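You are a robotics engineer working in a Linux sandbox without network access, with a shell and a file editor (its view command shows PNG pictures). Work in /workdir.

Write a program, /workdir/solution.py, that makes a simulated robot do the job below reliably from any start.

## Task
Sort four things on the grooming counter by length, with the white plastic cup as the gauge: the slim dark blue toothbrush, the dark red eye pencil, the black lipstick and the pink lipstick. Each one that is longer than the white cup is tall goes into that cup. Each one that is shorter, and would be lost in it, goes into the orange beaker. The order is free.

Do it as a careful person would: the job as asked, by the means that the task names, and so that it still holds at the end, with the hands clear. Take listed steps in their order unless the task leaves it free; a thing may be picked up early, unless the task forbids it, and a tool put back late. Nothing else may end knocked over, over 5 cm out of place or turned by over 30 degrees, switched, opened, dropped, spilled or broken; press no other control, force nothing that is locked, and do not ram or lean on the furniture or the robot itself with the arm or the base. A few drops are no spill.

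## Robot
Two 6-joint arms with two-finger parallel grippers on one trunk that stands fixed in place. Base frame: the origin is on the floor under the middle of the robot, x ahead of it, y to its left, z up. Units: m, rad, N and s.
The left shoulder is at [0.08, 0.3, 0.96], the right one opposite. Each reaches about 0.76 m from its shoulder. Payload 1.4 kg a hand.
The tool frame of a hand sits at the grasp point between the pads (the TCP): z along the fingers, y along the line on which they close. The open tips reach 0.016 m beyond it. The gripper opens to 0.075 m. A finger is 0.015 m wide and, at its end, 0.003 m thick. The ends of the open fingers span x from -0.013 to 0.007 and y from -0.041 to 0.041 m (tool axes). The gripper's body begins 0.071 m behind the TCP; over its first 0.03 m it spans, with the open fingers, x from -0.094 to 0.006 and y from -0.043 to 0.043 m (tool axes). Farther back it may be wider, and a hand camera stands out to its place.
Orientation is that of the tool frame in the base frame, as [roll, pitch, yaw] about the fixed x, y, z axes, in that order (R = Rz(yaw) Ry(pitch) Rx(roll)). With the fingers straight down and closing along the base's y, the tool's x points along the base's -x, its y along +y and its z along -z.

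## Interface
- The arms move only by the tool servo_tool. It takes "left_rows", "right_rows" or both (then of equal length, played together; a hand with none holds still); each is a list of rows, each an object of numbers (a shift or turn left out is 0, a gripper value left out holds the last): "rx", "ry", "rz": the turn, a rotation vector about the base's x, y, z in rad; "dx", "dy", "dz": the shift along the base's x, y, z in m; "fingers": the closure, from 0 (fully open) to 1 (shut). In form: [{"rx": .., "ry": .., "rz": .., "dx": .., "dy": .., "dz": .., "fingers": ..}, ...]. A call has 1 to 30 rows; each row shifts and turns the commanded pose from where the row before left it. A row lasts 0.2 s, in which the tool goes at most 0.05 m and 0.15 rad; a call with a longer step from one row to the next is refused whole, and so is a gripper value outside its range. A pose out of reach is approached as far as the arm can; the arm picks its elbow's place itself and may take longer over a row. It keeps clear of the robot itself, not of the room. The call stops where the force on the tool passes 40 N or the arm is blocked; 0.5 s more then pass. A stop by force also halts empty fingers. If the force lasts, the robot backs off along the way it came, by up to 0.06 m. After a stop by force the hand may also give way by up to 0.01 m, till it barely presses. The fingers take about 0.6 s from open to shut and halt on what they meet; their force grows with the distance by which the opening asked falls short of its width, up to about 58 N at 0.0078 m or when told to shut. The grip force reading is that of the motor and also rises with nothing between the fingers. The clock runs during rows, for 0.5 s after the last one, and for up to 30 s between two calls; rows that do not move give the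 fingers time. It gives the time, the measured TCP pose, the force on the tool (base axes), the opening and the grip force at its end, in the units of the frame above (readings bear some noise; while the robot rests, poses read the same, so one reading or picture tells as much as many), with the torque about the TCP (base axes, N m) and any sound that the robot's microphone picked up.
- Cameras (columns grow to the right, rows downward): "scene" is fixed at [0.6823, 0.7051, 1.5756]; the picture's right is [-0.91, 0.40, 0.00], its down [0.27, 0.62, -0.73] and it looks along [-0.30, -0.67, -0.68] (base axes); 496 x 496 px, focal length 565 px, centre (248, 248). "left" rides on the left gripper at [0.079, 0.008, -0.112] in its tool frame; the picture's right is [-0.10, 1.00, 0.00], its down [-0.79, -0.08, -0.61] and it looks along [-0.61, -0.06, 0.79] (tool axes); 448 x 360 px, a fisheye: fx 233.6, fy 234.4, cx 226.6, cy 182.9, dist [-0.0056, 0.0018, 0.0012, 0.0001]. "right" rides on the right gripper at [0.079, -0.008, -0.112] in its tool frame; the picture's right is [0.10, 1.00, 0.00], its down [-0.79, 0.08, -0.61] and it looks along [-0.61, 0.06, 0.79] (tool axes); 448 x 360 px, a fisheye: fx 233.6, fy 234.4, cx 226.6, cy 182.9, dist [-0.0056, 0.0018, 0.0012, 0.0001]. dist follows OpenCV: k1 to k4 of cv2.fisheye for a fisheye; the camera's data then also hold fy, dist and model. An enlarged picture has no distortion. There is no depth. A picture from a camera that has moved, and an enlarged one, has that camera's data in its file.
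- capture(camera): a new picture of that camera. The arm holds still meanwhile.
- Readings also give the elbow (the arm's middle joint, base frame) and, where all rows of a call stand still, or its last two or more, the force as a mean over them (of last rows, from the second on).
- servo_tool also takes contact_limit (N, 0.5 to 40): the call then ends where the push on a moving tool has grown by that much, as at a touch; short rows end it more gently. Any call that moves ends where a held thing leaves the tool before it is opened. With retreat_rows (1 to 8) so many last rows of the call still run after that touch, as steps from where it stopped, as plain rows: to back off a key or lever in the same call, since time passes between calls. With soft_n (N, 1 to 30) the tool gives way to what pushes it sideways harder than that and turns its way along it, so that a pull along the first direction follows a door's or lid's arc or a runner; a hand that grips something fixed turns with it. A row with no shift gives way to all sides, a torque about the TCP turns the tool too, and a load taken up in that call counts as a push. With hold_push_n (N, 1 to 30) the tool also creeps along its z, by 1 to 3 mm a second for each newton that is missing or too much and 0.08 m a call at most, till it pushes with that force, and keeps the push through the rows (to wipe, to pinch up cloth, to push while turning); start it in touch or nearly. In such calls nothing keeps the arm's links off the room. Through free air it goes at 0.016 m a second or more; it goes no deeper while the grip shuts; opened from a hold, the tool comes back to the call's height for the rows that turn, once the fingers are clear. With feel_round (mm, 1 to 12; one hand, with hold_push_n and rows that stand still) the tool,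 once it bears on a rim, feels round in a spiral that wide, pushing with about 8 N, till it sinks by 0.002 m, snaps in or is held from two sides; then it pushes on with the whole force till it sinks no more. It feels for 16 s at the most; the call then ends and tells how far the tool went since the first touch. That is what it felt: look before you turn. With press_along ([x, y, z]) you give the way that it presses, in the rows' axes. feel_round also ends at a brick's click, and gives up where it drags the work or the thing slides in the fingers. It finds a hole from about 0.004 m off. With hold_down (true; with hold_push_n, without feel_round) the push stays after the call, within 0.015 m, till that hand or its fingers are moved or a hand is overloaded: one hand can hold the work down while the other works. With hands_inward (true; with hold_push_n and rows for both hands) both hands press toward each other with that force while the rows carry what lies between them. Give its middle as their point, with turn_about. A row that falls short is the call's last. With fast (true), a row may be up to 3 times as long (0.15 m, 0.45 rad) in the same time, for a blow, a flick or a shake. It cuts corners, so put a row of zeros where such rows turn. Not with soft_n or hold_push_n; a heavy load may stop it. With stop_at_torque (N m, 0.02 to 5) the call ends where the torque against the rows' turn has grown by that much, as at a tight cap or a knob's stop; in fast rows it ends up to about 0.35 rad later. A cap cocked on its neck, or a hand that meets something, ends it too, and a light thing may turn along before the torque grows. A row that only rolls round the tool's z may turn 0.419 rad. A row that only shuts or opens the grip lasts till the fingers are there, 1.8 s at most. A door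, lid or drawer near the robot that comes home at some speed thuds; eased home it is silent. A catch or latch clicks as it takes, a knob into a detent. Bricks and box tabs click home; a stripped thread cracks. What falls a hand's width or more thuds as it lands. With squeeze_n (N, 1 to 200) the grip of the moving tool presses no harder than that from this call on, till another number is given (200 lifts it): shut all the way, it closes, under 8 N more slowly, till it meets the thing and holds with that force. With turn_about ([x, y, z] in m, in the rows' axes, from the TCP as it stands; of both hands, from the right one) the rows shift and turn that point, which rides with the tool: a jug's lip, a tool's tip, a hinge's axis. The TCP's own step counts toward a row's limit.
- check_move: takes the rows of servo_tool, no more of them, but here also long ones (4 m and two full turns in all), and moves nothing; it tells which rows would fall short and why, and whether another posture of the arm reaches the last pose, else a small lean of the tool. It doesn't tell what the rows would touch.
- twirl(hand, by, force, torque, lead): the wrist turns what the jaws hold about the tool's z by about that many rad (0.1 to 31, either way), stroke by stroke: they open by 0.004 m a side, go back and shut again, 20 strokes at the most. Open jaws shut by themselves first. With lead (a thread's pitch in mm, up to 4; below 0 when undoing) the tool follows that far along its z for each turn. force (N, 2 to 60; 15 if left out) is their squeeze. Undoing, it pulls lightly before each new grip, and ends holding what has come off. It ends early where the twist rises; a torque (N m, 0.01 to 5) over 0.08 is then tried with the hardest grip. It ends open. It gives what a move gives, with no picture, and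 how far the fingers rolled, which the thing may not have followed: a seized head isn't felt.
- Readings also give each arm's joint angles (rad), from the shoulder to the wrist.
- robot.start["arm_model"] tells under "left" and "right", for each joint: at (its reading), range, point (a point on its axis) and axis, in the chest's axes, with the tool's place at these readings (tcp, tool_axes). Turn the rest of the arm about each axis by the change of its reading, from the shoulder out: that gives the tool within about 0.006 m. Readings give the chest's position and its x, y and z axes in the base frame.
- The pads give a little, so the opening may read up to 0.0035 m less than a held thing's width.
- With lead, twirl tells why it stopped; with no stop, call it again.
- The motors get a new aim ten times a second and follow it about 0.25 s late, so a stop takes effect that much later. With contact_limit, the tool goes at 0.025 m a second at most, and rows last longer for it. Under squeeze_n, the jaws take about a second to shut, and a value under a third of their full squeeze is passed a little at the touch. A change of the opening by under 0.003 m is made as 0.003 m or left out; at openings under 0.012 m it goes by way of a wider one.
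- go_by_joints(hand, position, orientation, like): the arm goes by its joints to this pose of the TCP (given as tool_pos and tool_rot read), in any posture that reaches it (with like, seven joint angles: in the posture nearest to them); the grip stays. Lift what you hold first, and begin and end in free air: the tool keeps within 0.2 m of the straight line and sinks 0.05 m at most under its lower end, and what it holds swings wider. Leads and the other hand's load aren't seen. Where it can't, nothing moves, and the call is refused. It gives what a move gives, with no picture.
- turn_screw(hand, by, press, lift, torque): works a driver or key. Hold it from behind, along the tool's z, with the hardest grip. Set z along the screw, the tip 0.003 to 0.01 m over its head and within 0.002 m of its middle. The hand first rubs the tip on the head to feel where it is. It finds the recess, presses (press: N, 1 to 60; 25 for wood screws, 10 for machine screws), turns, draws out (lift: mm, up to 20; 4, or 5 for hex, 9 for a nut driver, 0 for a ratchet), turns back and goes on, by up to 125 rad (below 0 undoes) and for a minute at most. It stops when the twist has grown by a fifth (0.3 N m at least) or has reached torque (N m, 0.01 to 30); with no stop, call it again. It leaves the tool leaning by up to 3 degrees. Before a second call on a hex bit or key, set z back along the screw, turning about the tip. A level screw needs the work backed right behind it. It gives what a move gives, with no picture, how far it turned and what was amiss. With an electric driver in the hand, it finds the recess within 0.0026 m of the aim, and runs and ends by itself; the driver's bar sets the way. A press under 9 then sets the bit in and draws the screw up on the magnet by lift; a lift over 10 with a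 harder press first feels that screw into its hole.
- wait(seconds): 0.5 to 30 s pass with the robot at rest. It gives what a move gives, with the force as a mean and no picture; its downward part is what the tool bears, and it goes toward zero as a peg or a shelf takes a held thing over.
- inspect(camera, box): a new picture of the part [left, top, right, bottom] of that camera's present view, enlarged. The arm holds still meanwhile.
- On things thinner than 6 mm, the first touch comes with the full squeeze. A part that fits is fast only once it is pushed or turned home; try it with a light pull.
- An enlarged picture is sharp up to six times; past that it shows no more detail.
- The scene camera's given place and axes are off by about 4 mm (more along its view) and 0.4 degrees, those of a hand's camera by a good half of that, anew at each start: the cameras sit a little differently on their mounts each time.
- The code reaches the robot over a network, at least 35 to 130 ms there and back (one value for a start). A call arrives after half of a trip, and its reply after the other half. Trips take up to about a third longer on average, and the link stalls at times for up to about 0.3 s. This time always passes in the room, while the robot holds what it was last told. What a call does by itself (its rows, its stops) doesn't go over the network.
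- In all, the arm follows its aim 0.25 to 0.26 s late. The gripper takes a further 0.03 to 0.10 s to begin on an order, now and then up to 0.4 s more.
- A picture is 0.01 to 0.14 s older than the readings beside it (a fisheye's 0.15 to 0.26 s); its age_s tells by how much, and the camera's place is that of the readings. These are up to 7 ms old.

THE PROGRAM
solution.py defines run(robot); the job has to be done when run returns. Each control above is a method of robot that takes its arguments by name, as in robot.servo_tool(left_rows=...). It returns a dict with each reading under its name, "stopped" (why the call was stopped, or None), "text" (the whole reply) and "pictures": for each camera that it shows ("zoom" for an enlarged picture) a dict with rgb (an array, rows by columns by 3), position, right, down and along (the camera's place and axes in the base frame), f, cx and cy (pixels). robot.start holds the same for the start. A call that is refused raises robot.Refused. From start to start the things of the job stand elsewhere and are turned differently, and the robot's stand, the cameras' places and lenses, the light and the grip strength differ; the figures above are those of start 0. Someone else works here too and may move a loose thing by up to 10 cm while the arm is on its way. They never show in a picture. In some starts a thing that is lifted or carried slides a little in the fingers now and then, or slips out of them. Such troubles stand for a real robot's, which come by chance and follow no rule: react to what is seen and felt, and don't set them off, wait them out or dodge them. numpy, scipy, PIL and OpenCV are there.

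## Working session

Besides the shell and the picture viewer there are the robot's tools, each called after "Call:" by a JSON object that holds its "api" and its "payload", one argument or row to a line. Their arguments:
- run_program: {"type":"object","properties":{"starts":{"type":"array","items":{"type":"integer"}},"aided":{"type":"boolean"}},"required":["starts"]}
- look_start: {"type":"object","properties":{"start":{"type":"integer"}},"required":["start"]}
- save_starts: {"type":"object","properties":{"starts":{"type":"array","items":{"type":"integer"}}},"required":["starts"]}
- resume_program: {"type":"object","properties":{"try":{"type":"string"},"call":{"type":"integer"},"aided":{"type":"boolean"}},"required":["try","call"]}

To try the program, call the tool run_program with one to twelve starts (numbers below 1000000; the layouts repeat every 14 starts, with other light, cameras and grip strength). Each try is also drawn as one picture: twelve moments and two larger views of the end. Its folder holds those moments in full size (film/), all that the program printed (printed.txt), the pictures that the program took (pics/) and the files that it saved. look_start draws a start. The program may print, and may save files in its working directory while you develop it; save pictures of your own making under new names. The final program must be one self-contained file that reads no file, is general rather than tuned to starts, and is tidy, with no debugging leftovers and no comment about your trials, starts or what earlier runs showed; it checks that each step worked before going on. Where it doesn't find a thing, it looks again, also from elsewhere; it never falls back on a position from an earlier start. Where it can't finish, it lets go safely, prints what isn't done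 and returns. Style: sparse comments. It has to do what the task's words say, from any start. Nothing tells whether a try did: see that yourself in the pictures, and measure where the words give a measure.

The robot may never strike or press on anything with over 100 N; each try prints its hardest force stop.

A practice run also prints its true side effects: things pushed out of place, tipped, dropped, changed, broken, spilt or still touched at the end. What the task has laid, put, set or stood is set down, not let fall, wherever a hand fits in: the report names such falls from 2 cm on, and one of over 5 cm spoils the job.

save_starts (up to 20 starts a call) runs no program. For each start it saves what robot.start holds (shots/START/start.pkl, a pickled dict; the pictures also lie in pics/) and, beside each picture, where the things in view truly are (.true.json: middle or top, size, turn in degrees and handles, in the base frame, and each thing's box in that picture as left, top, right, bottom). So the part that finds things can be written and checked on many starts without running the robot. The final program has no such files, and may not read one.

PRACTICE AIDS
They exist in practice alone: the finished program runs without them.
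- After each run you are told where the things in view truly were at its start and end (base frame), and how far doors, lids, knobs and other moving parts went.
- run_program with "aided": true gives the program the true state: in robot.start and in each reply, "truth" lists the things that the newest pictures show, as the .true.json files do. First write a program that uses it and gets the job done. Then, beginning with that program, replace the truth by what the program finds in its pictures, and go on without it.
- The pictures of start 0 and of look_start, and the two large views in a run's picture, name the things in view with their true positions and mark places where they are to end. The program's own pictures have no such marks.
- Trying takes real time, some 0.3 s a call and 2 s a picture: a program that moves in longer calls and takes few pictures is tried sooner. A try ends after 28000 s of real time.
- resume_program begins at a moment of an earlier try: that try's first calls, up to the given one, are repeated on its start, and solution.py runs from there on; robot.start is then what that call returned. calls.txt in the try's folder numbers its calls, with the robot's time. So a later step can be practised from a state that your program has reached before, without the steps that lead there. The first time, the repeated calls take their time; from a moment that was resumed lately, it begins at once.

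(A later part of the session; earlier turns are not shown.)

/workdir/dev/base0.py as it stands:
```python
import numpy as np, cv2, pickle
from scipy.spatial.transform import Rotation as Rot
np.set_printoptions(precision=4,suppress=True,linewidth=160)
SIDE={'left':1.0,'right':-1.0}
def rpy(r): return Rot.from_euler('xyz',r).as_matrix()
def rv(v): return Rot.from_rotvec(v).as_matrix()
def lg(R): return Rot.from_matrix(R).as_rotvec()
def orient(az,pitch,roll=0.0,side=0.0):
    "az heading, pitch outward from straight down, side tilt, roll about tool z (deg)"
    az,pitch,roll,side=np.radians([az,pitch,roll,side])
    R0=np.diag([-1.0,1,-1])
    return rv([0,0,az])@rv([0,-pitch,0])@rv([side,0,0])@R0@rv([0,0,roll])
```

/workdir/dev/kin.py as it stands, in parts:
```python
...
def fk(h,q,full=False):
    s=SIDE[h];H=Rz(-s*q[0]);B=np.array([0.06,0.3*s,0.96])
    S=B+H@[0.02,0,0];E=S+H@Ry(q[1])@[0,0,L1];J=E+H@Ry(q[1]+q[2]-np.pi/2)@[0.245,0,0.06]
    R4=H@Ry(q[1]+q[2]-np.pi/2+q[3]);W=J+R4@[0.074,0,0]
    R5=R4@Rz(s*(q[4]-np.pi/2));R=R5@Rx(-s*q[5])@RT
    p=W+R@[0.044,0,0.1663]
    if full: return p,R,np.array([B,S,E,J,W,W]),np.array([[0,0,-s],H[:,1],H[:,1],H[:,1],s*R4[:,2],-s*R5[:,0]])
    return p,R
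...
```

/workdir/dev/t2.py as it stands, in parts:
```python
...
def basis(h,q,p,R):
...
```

```bash
cd /workdir; cat > dev/plot.py <<'E'
import numpy as np,cv2
def panel(x,y,c,xl,yl,title,W=250,H=230):
    im=np.full((H,W,3),255,np.uint8)
    f=lambda x,y:(int((np.clip(x,-xl,xl)/xl*.48+.5)*W),int((-np.clip(y,-yl,yl)/yl*.48+.5)*H))
    cv2.line(im,f(-xl,0),f(xl,0),(200,200,200));cv2.line(im,f(0,-yl),f(0,yl),(200,200,200));cv2.rectangle(im,(0,0),(W-1,H-1),(0,0,0))
    for a,b,k in zip(x,y,c): cv2.circle(im,f(a,b),2,k,-1)
    cv2.putText(im,title,(4,14),0,0.42,(0,0,0));return im
E
cat > dev/t.py <<'E'
import sys;sys.path.insert(0,'dev')
from vis0 import *;from plot import *
rows=[]
col={'big':(0,0,0),'still':(0,180,0),'s0.04_0.03':(0,0,255),'s0.04_0.004':(255,0,255),'s0.015_0.03':(255,100,0),'s0.006_0.03':(0,160,255)}
for s in (4,5):
  for h in SIDE:
    L=[l for l in pickle.load(open(f'runs/005_start{s}/log.pkl','rb')) if l[0]==h]
    qc=np.array([l[2] for l in L]);qm=np.array([l[3] for l in L]);c=[col[l[1]] for l in L][1:]
    rows.append(np.hstack([panel(1e3*(qc[1:,j]-qm[:-1,j]),1e3*(qc-qm)[1:,j],c,60,30,f'{s}{h} j{j+1} x60 y30') for j in range(6)]))
cv2.imwrite('dev/v.png',np.vstack(rows))
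E
python3 dev/t.py
```

```text
(no output)
```

View /workdir/dev/v.png

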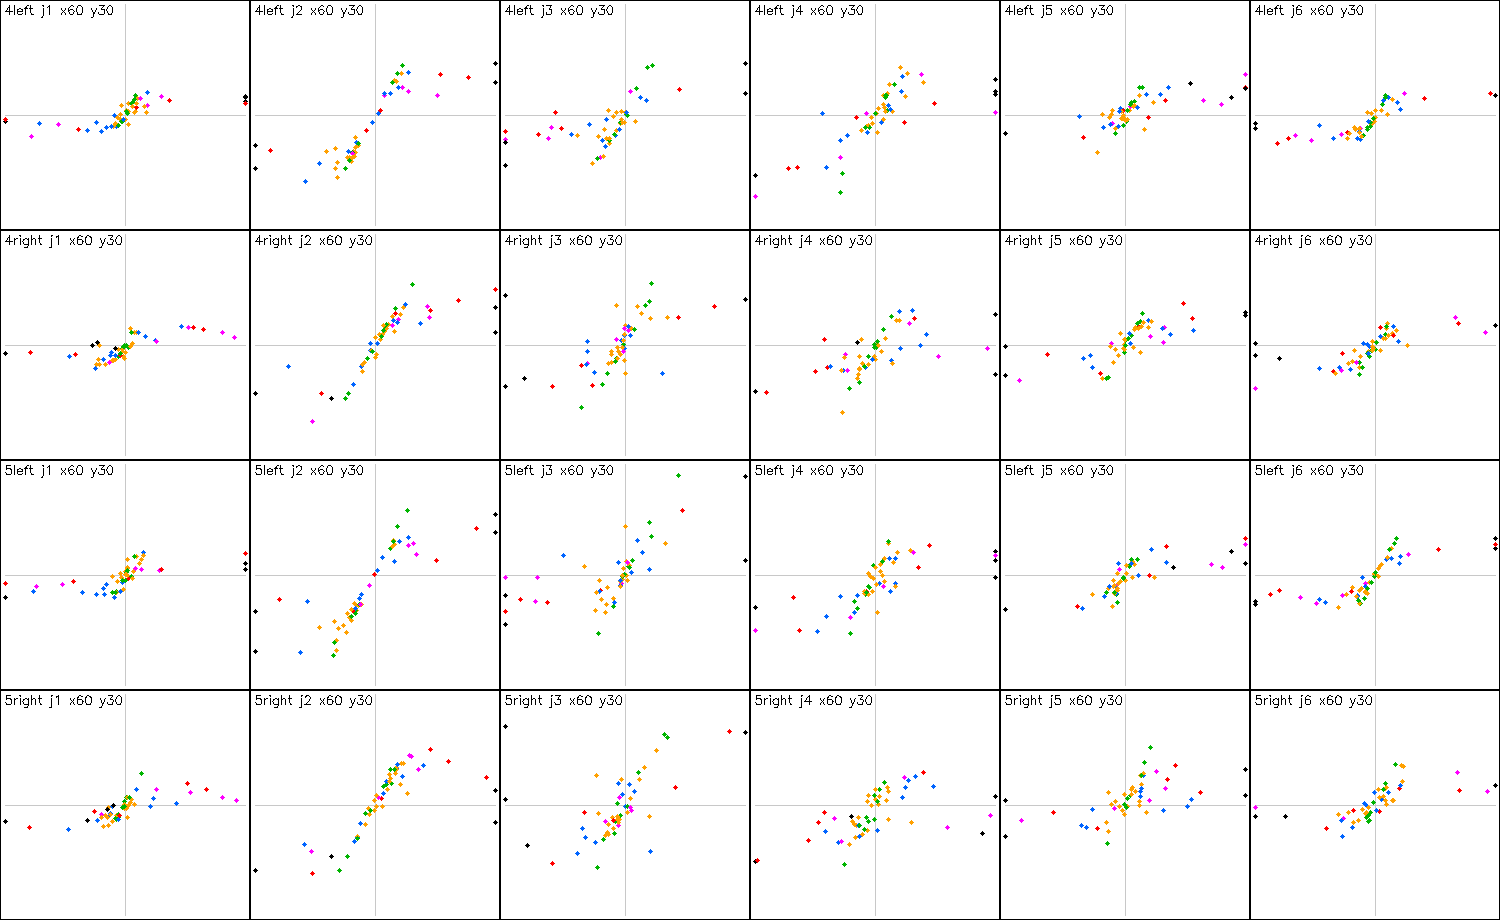

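```bash
cd /workdir; cat > dev/t.py <<'E'
import sys;sys.path.insert(0,'dev')
from vis0 import *
from scipy.optimize import least_squares
np.set_printoptions(precision=1,suppress=True,linewidth=200)
for s in (4,5):
  for h in SIDE:
    L=[l for l in pickle.load(open(f'runs/005_start{s}/log.pkl','rb')) if l[0]==h]
    qc=np.array([l[2] for l in L]);qm=np.array([l[3] for l in L]);tag=np.array([l[1] for l in L])[1:]
    x=qc[1:]-qm[:-1];y=(qc-qm)[1:];m=tag!='big'
    f=lambda p:(np.clip(x,p[6:]-p[:6],p[6:]+p[:6])-y)[m].ravel()
    r=least_squares(f,np.r_[[.005]*6,[0]*6],loss='soft_l1',f_scale=.002);p=r.x
    pred=qc[1:]-np.clip(x,p[6:]-p[:6],p[6:]+p[:6])
    E=np.array([fk(h,a)[0]-fk(h,b)[0] for a,b in zip(pred,qm[1:])])*1e3;E0=np.array([fk(h,a)[0]-fk(h,b)[0] for a,b in zip(qc[1:],qm[1:])])*1e3
    print(s,h,'d',p[:6]*1e3,'b',p[6:]*1e3,'res',r.fun.reshape(-1,6).std(0)*1e3,'cart',E[m].std(0),'raw',E0[m].std(0))
    if s==4 and h=='left':
        for i in range(11,33): print(tag[i-1].ljust(12),(qc[i]-qc[i-1])*1e3,'moved',(qm[i]-qm[i-1])*1e3,'e',y[i-1]*1e3,E0[i-1])
E
python3 dev/t.py
```

```text
4 left d [ 3.  11.   6.7  9.5  3.2  4.8] b [ 0.2 -1.4  0.8 -4.2  1.7 -0.5] res [1.6 2.  3.2 4.5 2.8 1.4] cart [0.7 0.7 1.2] raw [1.6 1.3 5.1]
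big          [ 180.9 -263.1  166.9  162.9   50.4  267.8] moved [ 178.2 -266.7  159.   153.3   48.4  256.7] e [ 3.7 -8.2  5.9  6.3  4.8  5.4] [-2.9 -0.3 -0.3]
still        [0. 0. 0. 0. 0. 0.] moved [ 0.2  0.2 -1.4  5.2  1.2  0.6] e [ 3.4 -8.3  7.3  1.1  3.6  4.9] [-2.4 -0.5  0.1]
s0.04_0.03   [  2.2  10.9 -39.3 -44.3   8.  -18.7] moved [  3.6   1.4 -28.2 -28.6  12.3  -9. ] e [  1.9   1.1  -3.8 -14.6  -0.7  -4.8] [ 2.5 -1.4  4. ]
s0.04_0.004  [  9.4  30.4 -66.   10.2  49.  -11.9] moved [  8.7  26.3 -63.1  -5.   45.4 -11.4] e [ 2.7  5.2 -6.7  0.5  2.9 -5.3] [ 1.3 -0.9  0.5]
s0.015_0.03  [-12.2  11.3   3.8  13.4  -5.2 -22.2] moved [ -6.    5.    1.    3.4  -4.  -24.7] e [-3.4 11.5 -3.8 10.6  1.7 -2.9] [ 1.   1.8 -5.4]
s0.015_0.03  [ -1.7  -6.7  11.6   2.9 -24.5 -17.9] moved [ -5.1  -0.9   3.1   7.  -22.4 -14.4] e [-0.   5.7  4.7  6.4 -0.4 -6.4] [-0.9  0.4 -5.9]
s0.006_0.03  [ 5.3  4.1 -3.8 -0.   2.7  2.8] moved [ 4.3  0.5  0.1  0.5  1.2 -4.2] e [1.  9.3 0.8 6.  1.2 0.6] [ 0.1 -0.3 -5.5]
s0.006_0.03  [  5.3   1.5  -0.6  -1.6   6.3 -13.5] moved [ 1.7  1.7 -0.6  1.6  2.2 -7.8] e [ 4.5  9.2  0.8  2.8  5.3 -5.1] [ 0.3 -1.1 -5. ]
s0.006_0.03  [-0.8  0.2 -8.6  2.  -3.9  5.2] moved [ 1.3  0.1 -0.   2.8  2.6  0.7] e [ 2.3  9.2 -7.7  2.  -1.2 -0.6] [ 1.5 -1.7 -0.9]
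s0.006_0.03  [-0.8  4.   7.3  2.3 -5.3 -9.1] moved [-1.6  1.9  1.6 -0.9 -7.6 -5.8] e [ 3.2 11.3 -2.   5.2  1.1 -3.9] [ 0.5 -1.2 -5. ]
still        [0. 0. 0. 0. 0. 0.] moved [0. 0. 0. 0. 0. 0.] e [ 3.2 11.3 -2.   5.2  1.1 -3.9] [ 0.5 -1.2 -5. ]
big          [ 300.6  302.2 -357.2  292.6   31.6 -496.8] moved [ 299.1  304.6 -351.7  292.1   24.2 -498.6] e [ 4.6  8.9 -7.6  5.7  8.6 -2.2] [ 0.4 -1.1 -2. ]
still        [0. 0. 0. 0. 0. 0.] moved [ 0.5  0.2 -0.7  0.4  1.1  1. ] e [ 4.2  8.7 -6.9  5.2  7.5 -3.2] [ 0.4 -1.  -2.1]
s0.04_0.03   [ 61.  -61.  -98.6  24.7 101.9 -40. ] moved [  62.   -42.6 -100.9   26.7  101.8  -36.7] e [ 3.2 -9.7 -4.6  3.2  7.6 -6.5] [-1.2  0.8  6.1]
s0.04_0.004  [-50.   23.6 -33.6 -20.2 -13.9  21.3] moved [-41.    6.4 -31.8  -5.4  -4.    9. ] e [ -5.9   7.5  -6.4 -11.6  -2.3   5.8] [ 4.3 -0.   1.1]
s0.015_0.03  [ -6.1   4.2  -2.6 -12.7  -4.8 -14.3] moved [ -7.6   4.2  -7.9 -10.   -4.4  -2.1] e [ -4.3   7.5  -1.1 -14.2  -2.7  -6.4] [ 4.1 -0.2 -0.5]
s0.015_0.03  [  0.1 -16.9 -16.4  21.9  -0.8  -0.8] moved [ -1.2  -2.  -14.8   6.1  -0.2  -0.5] e [-3.  -7.4 -2.7  1.5 -3.2 -6.7] [-0.3  1.7  4.4]
s0.006_0.03  [ 3.1 -2.5 -1.4  2.6  1.7 -7. ] moved [ 1.2  0.4 -4.7  5.3 -2.6 -7.2] e [ -1.2 -10.3   0.7  -1.2   1.1  -6.5] [-0.8  1.7  4.9]
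s0.006_0.03  [ 5.  -3.5 -6.3 -5.4 -2.3  9.8] moved [ 1.4 -2.3 -5.1 -2.4 -0.3  2.2] e [  2.4 -11.5  -0.5  -4.2  -1.    1.1] [-1.7 -0.6  6.5]
s0.006_0.03  [ -7.1   1.  -12.8  -0.    5.4  -1.4] moved [-2.4 -0.7 -7.5 -1.2  2.2  1.5] e [-2.2 -9.8 -5.8 -3.   2.2 -1.8] [0.2 1.7 7.9]
s0.006_0.03  [-3.8  1.4  4.2  4.  11.8  1.3] moved [-2.9 -0.1 -2.5  0.7 10.7  0.4] e [-3.1 -8.3  0.8  0.3  3.3 -0.9] [-0.3  2.7  3.7]
still        [0. 0. 0. 0. 0. 0.] moved [-0.1 -0.6  0.7 -0.1 -0.1 -0. ] e [-3.  -7.8  0.1  0.4  3.4 -0.9] [-0.2  2.6  3.7]
4 right d [ 3.4 11.2  7.5  5.2  5.3  4.6] b [-0.3 -2.6  1.7 -1.8 -0.2 -1.1] res [1.5 2.7 4.7 4.  2.8 2.2] cart [0.8 0.5 1.6] raw [1.4 1.6 3.8]
5 left d [ 3.5 12.6 14.   8.7  4.   6.2] b [-0.4 -3.6  8.3 -3.8 -0.8  0.4] res [1.8 3.1 4.5 3.7 2.6 1.6] cart [0.6 0.7 1.6] raw [2.  1.4 4.8]
5 right d [ 2.9 12.8 13.   5.5  4.1  3.8] b [-0.5 -2.4  5.3 -1.6  0.5  0.9] res [1.8 2.2 6.1 4.  3.6 2.6] cart [0.9 0.8 2.1] raw [1.3 1.5 4.2]
```

```bash
cd /workdir
cat > dev/t3.py <<'E'
exec(open('dev/t2.py').read().split('for mode in')[0])
sets={}
for s in (0,1,2,7,8,9,11,12):
    for h in SIDE:
        rows=[];qp=np.array([0,.466,1.625,1.047,1.57,0])
        for (s_,t,q,p,R,x,S,rms,info) in D:
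            if (s_,t)!=(s,h): continue
            sg=np.clip((q-qp)/0.02,-1,1);qp=q
            if rms>0.8 or np.sqrt(np.diag(S))[:3].max()>0.004: continue
            rows.append((q,p,R,x,S,sg)+basis(h,q,p,R))
        sets[s,h]=rows
def ev(mode,wob,show=False):
    tot=0;TH=[]
    for (s,h),rows in sets.items():
        Bs_,X,SS=[],[],[]
        for q,p,R,x,S,sg,J,tau,M,Bs in rows:
            B=[J,M];pri=[.012,.03,.03,.03,.025,.05]+[.003]*3+[.005]*3
            if 'flex' in mode: B.append((J*tau)[:,1:5]);pri+=[.002,.003,.015,.015]
            if 'base' in mode: B.append(Bs);pri+=[.004]*3+[.008]*3
            if 'lash' in mode: B.append(J*sg);pri+=[.004]*6
            if 'gain' in mode: B.append(J*(q-[.4,.3,1.4,.7,1.57,0]));pri+=[.01]*6
            if 'tool' in mode: B.append(M[:,3:]);pri+=[.02]*3
            Bs_.append(np.hstack(B));X.append(x);SS.append(S*2+J@np.diag(np.square(wob))@J.T)
        import scipy.linalg as sl
        B=np.vstack(Bs_);X=np.concatenate(X);C=B@np.diag(np.square(pri))@B.T+sl.block_diag(*SS)
        a=np.linalg.solve(C,X);tot+=.5*(X@a+np.linalg.slogdet(C)[1]);TH.append(np.square(pri)*(B.T@a))
    TH=np.array(TH)
    if show: print(' mean',TH.mean(0)*1e3,'\n sd',TH.std(0)*1e3)
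    return tot
w=np.array([.002,.002,.002,.004,.004,.004])
for mode in ('','flex','flex base','flex lash','flex gain','flex tool','flex base lash','flex base lash tool','flex base lash gain tool'): print(mode,[round(ev(mode,w*k)) for k in (.25,.5,1,2)])
ev('flex base lash tool',w*.5,True)
E
python3 dev/t3.py
```

```text
 [-5173, -5999, -6183, -5992]
flex [-5432, -6083, -6192, -5980]
flex base [-6242, -6400, -6310, -6030]
flex lash [-6162, -6274, -6199, -5953]
flex gain [-5918, -6211, -6201, -5967]
flex tool [-5404, -6048, -6157, -5950]
flex base lash [-6536, -6454, -6280, -5991]
flex base lash tool [-6494, -6412, -6242, -5958]
flex base lash gain tool [-6450, -6371, -6207, -5933]
 mean [-1.01  3.89 -0.3  17.75  2.08  7.48  0.05  0.42 -0.17 -0.    0.02 -0.05  0.51  0.23  5.03  7.52  3.81  0.65 -0.32 -2.57 -7.99 -0.11 -2.59 -0.75 -0.15 -0.34 -1.08 -0.66 -0.06  0.27 -0.74] 
 sd [ 3.7   6.48  6.55 25.16 18.92 48.94  1.66  1.38  2.22  0.15  0.13  0.34  0.25  0.75  2.94  3.78  5.06  2.65  1.86  4.52  4.75  1.7   0.44  0.36  0.68  1.01  0.47  0.73  2.48  2.07  5.48]
```

```bash
cd /workdir; ls; ls dev runs; cat dev/base0.py dev/kin.py dev/arm0.py
```

```text
dev
pics
runs
shots
solution.py
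start0
dev:
arm0.py
base.py
base0.py
errs.pkl
kin.py
kin0.py
m0.png
m1.png
m2.png
m3.png
m4.png
plot.py
t.py
t2.py
t3.py
truth.py
v.png
vis0.py

runs:
002_start0
002_start3
003_start3
004_start0
004_start1
004_start11
004_start12
004_start2
004_start7
004_start8
004_start9
005_start4
005_start5
import numpy as np, cv2, pickle
from scipy.spatial.transform import Rotation as Rot
np.set_printoptions(precision=4,suppress=True,linewidth=160)
SIDE={'left':1.0,'right':-1.0}
def rpy(r): return Rot.from_euler('xyz',r).as_matrix()
def rv(v): return Rot.from_rotvec(v).as_matrix()
def lg(R): return Rot.from_matrix(R).as_rotvec()
def orient(az,pitch,roll=0.0,side=0.0):
    "az heading, pitch outward from straight down, side tilt, roll about tool z (deg)"
    az,pitch,roll,side=np.radians([az,pitch,roll,side])
    R0=np.diag([-1.0,1,-1])
    return rv([0,0,az])@rv([0,-pitch,0])@rv([side,0,0])@R0@rv([0,0,roll])
import numpy as np
from scipy.spatial.transform import Rotation as Rot
SIDE={'left':1.0,'right':-1.0}
RT=np.array([[0,0,1.0],[0,1,0],[-1,0,0]])
L1,L2,A2=0.264,np.hypot(0.245,0.06),np.arctan2(0.245,0.06)
LO=np.array([-2.58,-1.53,0.30,-1.536,0.035,-2.059]);HI=np.array([3.0,2.059,3.05,1.536,3.107,2.059])
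def Rz(a): c,s=np.cos(a),np.sin(a); return np.array([[c,-s,0],[s,c,0],[0,0,1]])
def Ry(a): c,s=np.cos(a),np.sin(a); return np.array([[c,0,s],[0,1,0],[-s,0,c]])
def Rx(a): c,s=np.cos(a),np.sin(a); return np.array([[1,0,0],[0,c,-s],[0,s,c]])
def fk(h,q,full=False):
    s=SIDE[h];H=Rz(-s*q[0]);B=np.array([0.06,0.3*s,0.96])
    S=B+H@[0.02,0,0];E=S+H@Ry(q[1])@[0,0,L1];J=E+H@Ry(q[1]+q[2]-np.pi/2)@[0.245,0,0.06]
    R4=H@Ry(q[1]+q[2]-np.pi/2+q[3]);W=J+R4@[0.074,0,0]
    R5=R4@Rz(s*(q[4]-np.pi/2));R=R5@Rx(-s*q[5])@RT
    p=W+R@[0.044,0,0.1663]
    if full: return p,R,np.array([B,S,E,J,W,W]),np.array([[0,0,-s],H[:,1],H[:,1],H[:,1],s*R4[:,2],-s*R5[:,0]])
    return p,R
def ik(h,p,R):
    s=SIDE[h];W=p-R@[0.044,0,0.1663]-[0.06,0.3*s,0.96]
    hd=np.arctan2(W[1],W[0]);M=Rz(-hd)@R@RT.T
    th=np.arctan2(-M[2,0],M[0,0]);a5=np.arcsin(np.clip(M[1,0],-1,1));a6=np.arctan2(-M[1,2],M[1,1])
    r=np.hypot(W[0],W[1])-0.02-0.074*np.cos(th);z=W[2]+0.074*np.sin(th)
    D=np.hypot(r,z);c=(D*D-L1*L1-L2*L2)/(2*L1*L2)
    if c>1: return None
    b=np.arccos(max(c,-1));q2=np.arctan2(r,z)-np.arctan2(L2*np.sin(b),L1+L2*np.cos(b));q3=b-A2+np.pi/2
    return np.array([-s*hd,q2,q3,th-(q2+q3-np.pi/2),np.pi/2+s*a5,-s*a6])
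def ok(q,m=0.03): return q is not None and np.all(q>LO+m) and np.all(q<HI-m)
class Arm:
    def __init__(s,robot,h):
        s.r=robot;s.h=h;s.last=robot.start
        s.p=np.array([0.4,0.3*SIDE[h],0.89]);s.R=np.diag([-1.0,1,-1])
        s.p=np.array(robot.start[h+'_tool_pos']);s.R=rpy(robot.start[h+'_tool_rot'])
    def meas(s): return np.array(s.last[s.h+'_tool_pos']),rpy(s.last[s.h+'_tool_rot'])
    def go(s,p,R,step=0.03,f=None,line=False,hold=0,**kw):
        p=np.array(p,float)
        q0,q1=ik(s.h,s.p,s.R),ik(s.h,p,R)
        if not ok(q1,0.0): print('UNREACHABLE',p,q1); return s.last
        d=p-s.p;w=lg(R@s.R.T)
        n=max(1,int(np.ceil(max(np.linalg.norm(d)/step,np.linalg.norm(w)/0.1,np.abs(q1-q0).max()/0.1))))
        P=[(s.p+d*i/n,rv(w*i/n)@s.R) if line else fk(s.h,q0+(q1-q0)*i/n) for i in range(n+1)]
        rows=[dict(zip(['dx','dy','dz','rx','ry','rz'],map(float,np.r_[b[0]-a[0],lg(b[1]@a[1].T)]))) for a,b in zip(P,P[1:])]+[{} for _ in range(hold)]
        if f is not None:
            for r in rows: r['fingers']=f
        for k in range(0,len(rows),30):
            s.last=s.r.servo_tool(**{s.h+'_rows':rows[k:k+30]},**kw)
        s.p=p;s.R=R
        mp,mR=s.meas()
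        print(s.h,'go',p,'err',np.round((mp-p)*1000,1),np.round(np.degrees(lg(mR@R.T)),2),s.last['stopped'],s.last[s.h+'_wrist_force'],s.last[s.h+'_width'],s.last[s.h+'_grip_force'],s.last['clock'],[k for k in s.last if 'reach' in k])
        return s.last
def px(c,P):
    d=np.array(P)-c['position'];return np.array([c['cx']+c['f']*d@c['right']/(d@c['along']),c['cy']+c['f']*d@c['down']/(d@c['along'])])
def zoom(robot,P,half):
    c=robot.start['pictures']['scene'];u=px(c,P);r=half*c['f']/np.linalg.norm(np.array(P)-c['position'])
    u=np.clip(u,r,496-r)
    return robot.inspect(camera='scene',box=[float(x) for x in (u[0]-r,u[1]-r,u[0]+r,u[1]+r)])
```

```bash
cd /workdir; cat dev/vis0.py dev/truth.py dev/t2.py; cat solution.py | tail -60
```

```text
import numpy as np,cv2,pickle
from kin import *
from base0 import *
TOP=0.85
def ramp(x,a,b): return np.clip((x-a)/(b-a),0,1)
class View:
    def __init__(s,pic,ref=None):
        s.pic=pic;s.C=np.array(pic['position'],float)
        u,_,vt=np.linalg.svd(np.c_[pic['right'],pic['down'],pic['along']]);s.R=u@vt
        s.f=np.array([pic['f'],pic.get('fy',pic['f'])]);s.c=np.array([pic['cx'],pic['cy']])-0.5
        s.dist=pic.get('dist') if pic.get('model')=='fisheye' else None
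        L=np.log(cv2.GaussianBlur(pic['rgb'].astype(np.float32),(0,0),0.7)+8)
        s.F=np.dstack([L[...,0]-L[...,1],L[...,2]-L[...,1],L.mean(2)]);s.h,s.w=L.shape[:2]
        if ref is None:
            g=np.array([[x,y,TOP] for x in np.arange(.48,.72,.006) for y in np.arange(-.45,.5,.006)]);u=s.px(g);u=u[s.inside(u)].astype(int)
            v=s.F[u[:,1],u[:,0]];v=v[v[:,2]>np.percentile(v[:,2],90)-0.6];ref=np.median(v,0)
        s.ref=ref;s.F-=ref
        u,v,l=cv2.split(s.F)
        s.cls={'rose':ramp(u,0.12,0.3)*ramp(v+0.15*u,0.0,0.08),'orange':ramp(u,0.2,0.36)*ramp(-v-0.1*u,0,0.06)*ramp(v+0.68*u,0,0.06),
               'blue':ramp(v-u,0.25,0.6)*ramp(v,0.15,0.3),'black':ramp(-l,0.6,1.0)*ramp(-np.hypot(u,v),-0.3,-0.2)}
    def px(s,P):
        d=(P-s.C)@s.R
        if s.dist is None: return d[...,:2]/np.maximum(d[...,2:],1e-3)*s.f+s.c
        r=np.hypot(d[...,0],d[...,1])+1e-12;t=np.arctan2(r,d[...,2]);k=s.dist;t2=t*t
        return d[...,:2]*(t*(1+t2*(k[0]+t2*(k[1]+t2*(k[2]+t2*k[3]))))/r)[...,None]*s.f+s.c
    def inside(s,u,m=2):
        o=(u[...,0]>m)&(u[...,0]<s.w-1-m)&(u[...,1]>m)&(u[...,1]<s.h-1-m)
        if s.dist is not None: o&=np.linalg.norm(u-s.c,axis=-1)<245
        return o
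def sample(img,u): return cv2.remap(img,u[...,0].astype(np.float32),u[...,1].astype(np.float32),cv2.INTER_LINEAR,borderMode=cv2.BORDER_REPLICATE)
SH={'pink':[('rose',[(0,.0098),(.069,.0102),(.072,.0075)])],'black':[('black',[(0,.0098),(.069,.0102),(.072,.0075)])],
 'beaker':[('orange',[(0,.031),(.004,.0345),(.08,.0445)])],'pencil':[('rose',[(0,.0037),(.115,.0037)])],
 'brush':[('blue',[(0,.003),(.012,.0052),(.047,.0052)]),('blue',[(.096,.0046),(.154,.0024)])],
 'cup':[(None,[(0,.028),(.006,.0325),(.086,.0385)]),(None,[(.087,.043),(.096,.0435)])]}
ANG=np.linspace(0,2*np.pi,48,endpoint=False)
def outline(v,b,a,rings,n):
    e=np.cross(a,[0.3,0.5,0.81]);e/=np.linalg.norm(e);ring=np.outer(np.cos(ANG),e)+np.outer(np.sin(ANG),np.cross(a,e))
    P=np.vstack([b+a*s+r*ring for s,r in rings]);z=P.mean(0)-v.C;z/=np.linalg.norm(z)
    x=np.cross(z,[0.3,0.5,0.81]);x/=np.linalg.norm(x);d=(P-v.C)@np.c_[x,np.cross(z,x),z]
    q=(d[:,:2]/np.maximum(d[:,2:],1e-3)).astype(np.float32);i=cv2.convexHull(q,returnPoints=False)[:,0];i=np.r_[i,i[0]]
    c=np.r_[0,np.cumsum(np.linalg.norm(np.diff(q[i],axis=0),axis=1))];t=(np.arange(n)+.5)/n*c[-1]
    at=lambda t:np.stack([np.interp(t,c,P[i,k],period=c[-1]) for k in range(3)],1)
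    Q=at(t);T=v.px(at(t+c[-1]/n*.3))-v.px(at(t-c[-1]/n*.3));N=np.c_[T[:,1],-T[:,0]];N/=np.linalg.norm(N,axis=1)[:,None]+1e-9
    return Q,v.px(Q),N
def things(T):
    o={}
    lips=sorted([t for t in T if t['name']=='lipstick cap'],key=lambda t:t['centre'][0])
    for t in T:
        c=np.array(t['centre']);up=np.array([0,0,1.])
        if t['name']=='rinsing cup': o['cup']=(np.r_[c[:2],TOP],up)
        if t['name']=='measuring beaker': o['beaker']=(np.r_[c[:2],TOP],up)
        if t['name']=='eye pencil': a=Rz(np.radians(t['yaw']))@[1,0,0];o['pencil']=(np.r_[c[:2],TOP+.0035]-a*.0625,a)
        if t['name']=='spare toothbrush': a=Rz(np.radians(t['yaw']))@[0,1,0];o['brush']=(np.r_[c[:2],TOP+.005]-a*.093,a)
    if len(lips)==2:
        o['pink']=(np.r_[lips[0]['centre'][:2],TOP],up);o['black']=(np.r_[lips[1]['centre'][:2],TOP],up)
    return o
def fitcam(v,O,pivot,sig=(0.02,0.1),coarse=30,use=None):
    C0,R0=v.C.copy(),v.R.copy()
    if coarse:
        acc=0
        for k,(b,a) in O.items():
            for c,rings in SH[k]:
                if c in(None,'black'): continue
                Q,u,N=outline(v,b,a,rings,40);m=v.inside(u)
                if m.sum()<10: continue
                T=np.zeros((v.h,v.w),np.float32);cv2.fillPoly(T,[u.astype(np.int32)],1);T-=cv2.GaussianBlur(T,(0,0),5)
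                acc=acc+cv2.matchTemplate(np.pad(v.cls[c],coarse),T,cv2.TM_CCORR)/(T*T).sum()**0.75
        j,i=np.unravel_index(np.argmax(acc),acc.shape)
        w=v.R@np.array([(j-coarse)/v.f[1],-(i-coarse)/v.f[0],0]);v.R=rv(w)@v.R
    for sg in [8,8,6,6,4,4,3,2,2,1.5,1.5,1.2,1.2]:
        H=np.zeros((6,6));g=np.zeros(6);res=[];info={}
        for k,(b,a) in O.items():
            if use and k not in use: continue
            for c,rings in SH[k]:
                if c is None and sg>3: continue
                Q,u,N=outline(v,b,a,rings,60)
                t=np.arange(-int(3*sg)-4,int(3*sg)+4.1,0.5);U=u[:,None]+N[:,None]*t[None,:,None]
                pr=sample(v.F,U)*np.float32([1.5,1.5,1]);e=np.linalg.norm(pr[:,4:]-pr[:,:-4],axis=2)
                if c:
                    cl=sample(v.cls[c],U);e=e[:,2:-2]*np.clip(cl[:,:-8]-0.8*cl[:,8:],0,1)
                else: e=e[:,2:-2]*0.5
                t=t[4:-4];w=e**3*np.exp(-.5*(t/sg)**2);W=w.sum(1)+1e-12;mu=(w*t).sum(1)/W;var=(w*(t-mu[:,None])**2).sum(1)/W
                m=v.inside(u)*(W/(W+0.01))/(0.5+var)
                if v.dist is not None and c=='black': m=m*(u[:,1]<140)
                G=np.stack([((v.px(Q+1e-4*e_)-u)*N).sum(1)/1e-4 for e_ in np.eye(3)],1)
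                J=-np.c_[G,np.cross(Q-pivot,G)];m=m/(1+(mu/sg)**2)*0.3
                H+=J.T@(J*m[:,None]);g+=J.T@(m*mu);res.append((m,mu));info[k]=info.get(k,0)+m.sum()
        dR=v.R@R0.T;x=np.r_[v.C-(pivot+dR@(C0-pivot)),lg(dR)]
        P=np.diag(np.repeat(sig,3)**-2.)
        d=np.linalg.solve(H+P,g-P@x);v.C=pivot+rv(d[3:])@(v.C-pivot)+d[:3];v.R=rv(d[3:])@v.R
    dR=v.R@R0.T;x=np.r_[v.C-(pivot+dR@(C0-pivot)),lg(dR)]
    m,mu=np.concatenate([r[0] for r in res]),np.concatenate([r[1] for r in res])
    return x,np.linalg.inv(H+P),np.sqrt((m*mu*mu).sum()/m.sum()),info
def draw(v,O,z=2):
    im=cv2.resize(v.pic['rgb'][:,:,::-1],None,fx=z,fy=z,interpolation=cv2.INTER_CUBIC)
    for k,(b,a) in O.items():
        for c,rings in SH[k]:
            for p in outline(v,b,a,rings,50)[1]:
                if abs(p).max()<2000: cv2.circle(im,tuple(int(round(x)) for x in (p+.5)*z-.5),1,(0,255,0),-1)
    return im
import json,glob
def truth(i):
    out=[];seen=set()
    for c in ['scene','left','right']:
        for t in json.load(open(f'/workdir/shots/{i}/pics/000_{c}.true.json'))['things']:
            k=(t['name'],tuple(t['centre']))
            if k not in seen: seen.add(k); out.append(t)
    return out
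import sys;sys.path.insert(0,'dev')
from vis0 import *
D=pickle.load(open('dev/errs.pkl','rb'))
def basis(h,q,p,R):
    _,_,P,A=fk(h,q,True)
    J=np.vstack([np.cross(A,p-P).T,A.T])
    com=[(1,(P[1]+P[2])/2,1.3),(2,(P[2]+P[3])/2,1.0),(3,(P[3]+P[4])/2,0.45),(4,P[4],0.4),(5,p+R@[-.04,0,-.1],0.7)]
    tau=np.array([sum(np.cross(c-P[j],[0,0,-9.81*m])@A[j] for k,c,m in com if k>=j) for j in range(6)])
    Z=np.zeros((3,3));cam=R@[0.079,0,-0.112]
    M=np.block([[R,np.cross(R.T,-cam).T],[Z,R]])
    Bs=np.block([[np.eye(3),np.cross(np.eye(3),p-P[0]).T],[Z,np.eye(3)]])
    return J,tau,M,Bs
np.set_printoptions(precision=2,suppress=True,linewidth=200)
for mode in ('off','off+flex','off+flex+base','off+flex+gain'):
  allr=[];print(mode)
  for s in (0,1,2,7,8,9,11,12):
    for h in SIDE:
        rows=[]
        for (s_,t,q,p,R,x,S,rms,info) in D:
            if (s_,t)!=(s,h) or rms>0.8 or np.sqrt(np.diag(S))[:3].max()>0.004: continue
            J,tau,M,Bs=basis(h,q,p,R)
            B=[J,M];pri=[.04]*6+[.004]*3+[.005]*3
            if 'flex' in mode: B.append((J*tau)[:,1:5]);pri+=[.01,.01,.03,.03]
            if 'base' in mode: B.append(Bs);pri+=[.005]*3+[.01]*3
            if 'gain' in mode: B.append(J*(q-[.4,.3,1.4,.7,1.57,0]));pri+=[.02]*6
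            rows.append((np.hstack(B),x,S+J@J.T*np.radians(.15)**2))
        w=np.ones(len(rows))
        for it in range(5):
            H=np.diag(np.array(pri)**-2.);g=0
            for (B,x,S),k in zip(rows,w): W=np.linalg.inv(S)*k;H=H+B.T@W@B;g=g+B.T@W@x
            th=np.linalg.solve(H,g);r=np.array([x-B@th for B,x,S in rows]);chi=np.array([e@np.linalg.solve(S,e) for e,(B,x,S) in zip(r,rows)]);w=1/(1+chi/20)
        allr.append(r)
        if mode=='off+flex': print(s,h[0],len(rows),'off',np.degrees(th[:6]),'mt',th[6:9]*1e3,'flex',np.degrees(th[12:16]),'chi',round(np.median(chi),1))
  r=np.vstack(allr);print('  rms',np.median(abs(r),0)*1.48*[1e3,1e3,1e3,57.3,57.3,57.3])
print(tau)
    s=SIDE[h];W=p-R@[0.044,0,0.1663]-[0.06,0.3*s,0.96]
    hd=np.arctan2(W[1],W[0]);M=Rz(-hd)@R@RT.T
    th=np.arctan2(-M[2,0],M[0,0]);a5=np.arcsin(np.clip(M[1,0],-1,1));a6=np.arctan2(-M[1,2],M[1,1])
    r=np.hypot(W[0],W[1])-0.02-0.074*np.cos(th);z=W[2]+0.074*np.sin(th)
    D=np.hypot(r,z);c=(D*D-L1*L1-L2*L2)/(2*L1*L2)
    if c>1: return None
    b=np.arccos(max(c,-1));q2=np.arctan2(r,z)-np.arctan2(L2*np.sin(b),L1+L2*np.cos(b));q3=b-A2+np.pi/2
    return np.array([-s*hd,q2,q3,th-(q2+q3-np.pi/2),np.pi/2+s*a5,-s*a6])
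def ok(q,m=0.03): return q is not None and np.all(q>LO+m) and np.all(q<HI-m)
class Arm:
    def __init__(s,robot,h):
        s.r=robot;s.h=h;s.last=robot.start
        s.p=np.array([0.4,0.3*SIDE[h],0.89]);s.R=np.diag([-1.0,1,-1])
        s.p=np.array(robot.start[h+'_tool_pos']);s.R=rpy(robot.start[h+'_tool_rot'])
    def meas(s): return np.array(s.last[s.h+'_tool_pos']),rpy(s.last[s.h+'_tool_rot'])
    def go(s,p,R,step=0.03,f=None,line=False,hold=0,**kw):
        p=np.array(p,float)
        q0,q1=ik(s.h,s.p,s.R),ik(s.h,p,R)
        if not ok(q1,0.0): print('UNREACHABLE',p,q1); return s.last
        d=p-s.p;w=lg(R@s.R.T)
        n=max(1,int(np.ceil(max(np.linalg.norm(d)/step,np.linalg.norm(w)/0.1,np.abs(q1-q0).max()/0.1))))
        P=[(s.p+d*i/n,rv(w*i/n)@s.R) if line else fk(s.h,q0+(q1-q0)*i/n) for i in range(n+1)]
        rows=[dict(zip(['dx','dy','dz','rx','ry','rz'],map(float,np.r_[b[0]-a[0],lg(b[1]@a[1].T)]))) for a,b in zip(P,P[1:])]+[{} for _ in range(hold)]
        if f is not None:
            for r in rows: r['fingers']=f
        for k in range(0,len(rows),30):
            s.last=s.r.servo_tool(**{s.h+'_rows':rows[k:k+30]},**kw)
        s.p=p;s.R=R
        mp,mR=s.meas()

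        return s.last
def px(c,P):
    d=np.array(P)-c['position'];return np.array([c['cx']+c['f']*d@c['right']/(d@c['along']),c['cy']+c['f']*d@c['down']/(d@c['along'])])
def zoom(robot,P,half):
    c=robot.start['pictures']['scene'];u=px(c,P);r=half*c['f']/np.linalg.norm(np.array(P)-c['position'])
    u=np.clip(u,r,496-r)
    return robot.inspect(camera='scene',box=[float(x) for x in (u[0]-r,u[1]-r,u[0]+r,u[1]+r)])
def run(robot):
    log=[]
    A={h:Arm(robot,h) for h in SIDE}
    def home(h): A[h].go([0.36,0.22*SIDE[h],1.10],orient(-20*SIDE[h],35))
    for h in A: home(h)
    rng=np.random.default_rng(1)
    for h,a in A.items():
        s=SIDE[h];k=0
        def go(q,tag,**kw):
            a.go(*fk(h,q),**kw);log.append((h,tag,q.copy(),ik(h,*a.meas()),a.last['clock'],a.last[h+'_joint angles']))
        while k<5:
            p=np.array([rng.uniform(0.45,0.66),s*rng.uniform(-0.05,0.2),rng.uniform(1.02,1.06)])
            az=np.degrees(np.arctan2(p[1]-0.3*s,p[0]-0.06))
            R=orient(az,rng.uniform(15,65),0,rng.uniform(-15,15))@Rz(rng.uniform(-1,1))
            q=ik(h,p,R)
            if not ok(q,0.2): continue
            k+=1;go(q,'big')
            go(q,'still')
            for sc,st in ((0.04,0.03),(0.04,0.004),(0.015,0.03),(0.015,0.03),(0.006,0.03),(0.006,0.03),(0.006,0.03),(0.006,0.03)):
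                q=q+rng.normal(0,sc,6);go(q,'s%g_%g'%(sc,st),step=st)
            go(q,'still')
        home(h)
    pickle.dump(log,open('log.pkl','wb'))
```

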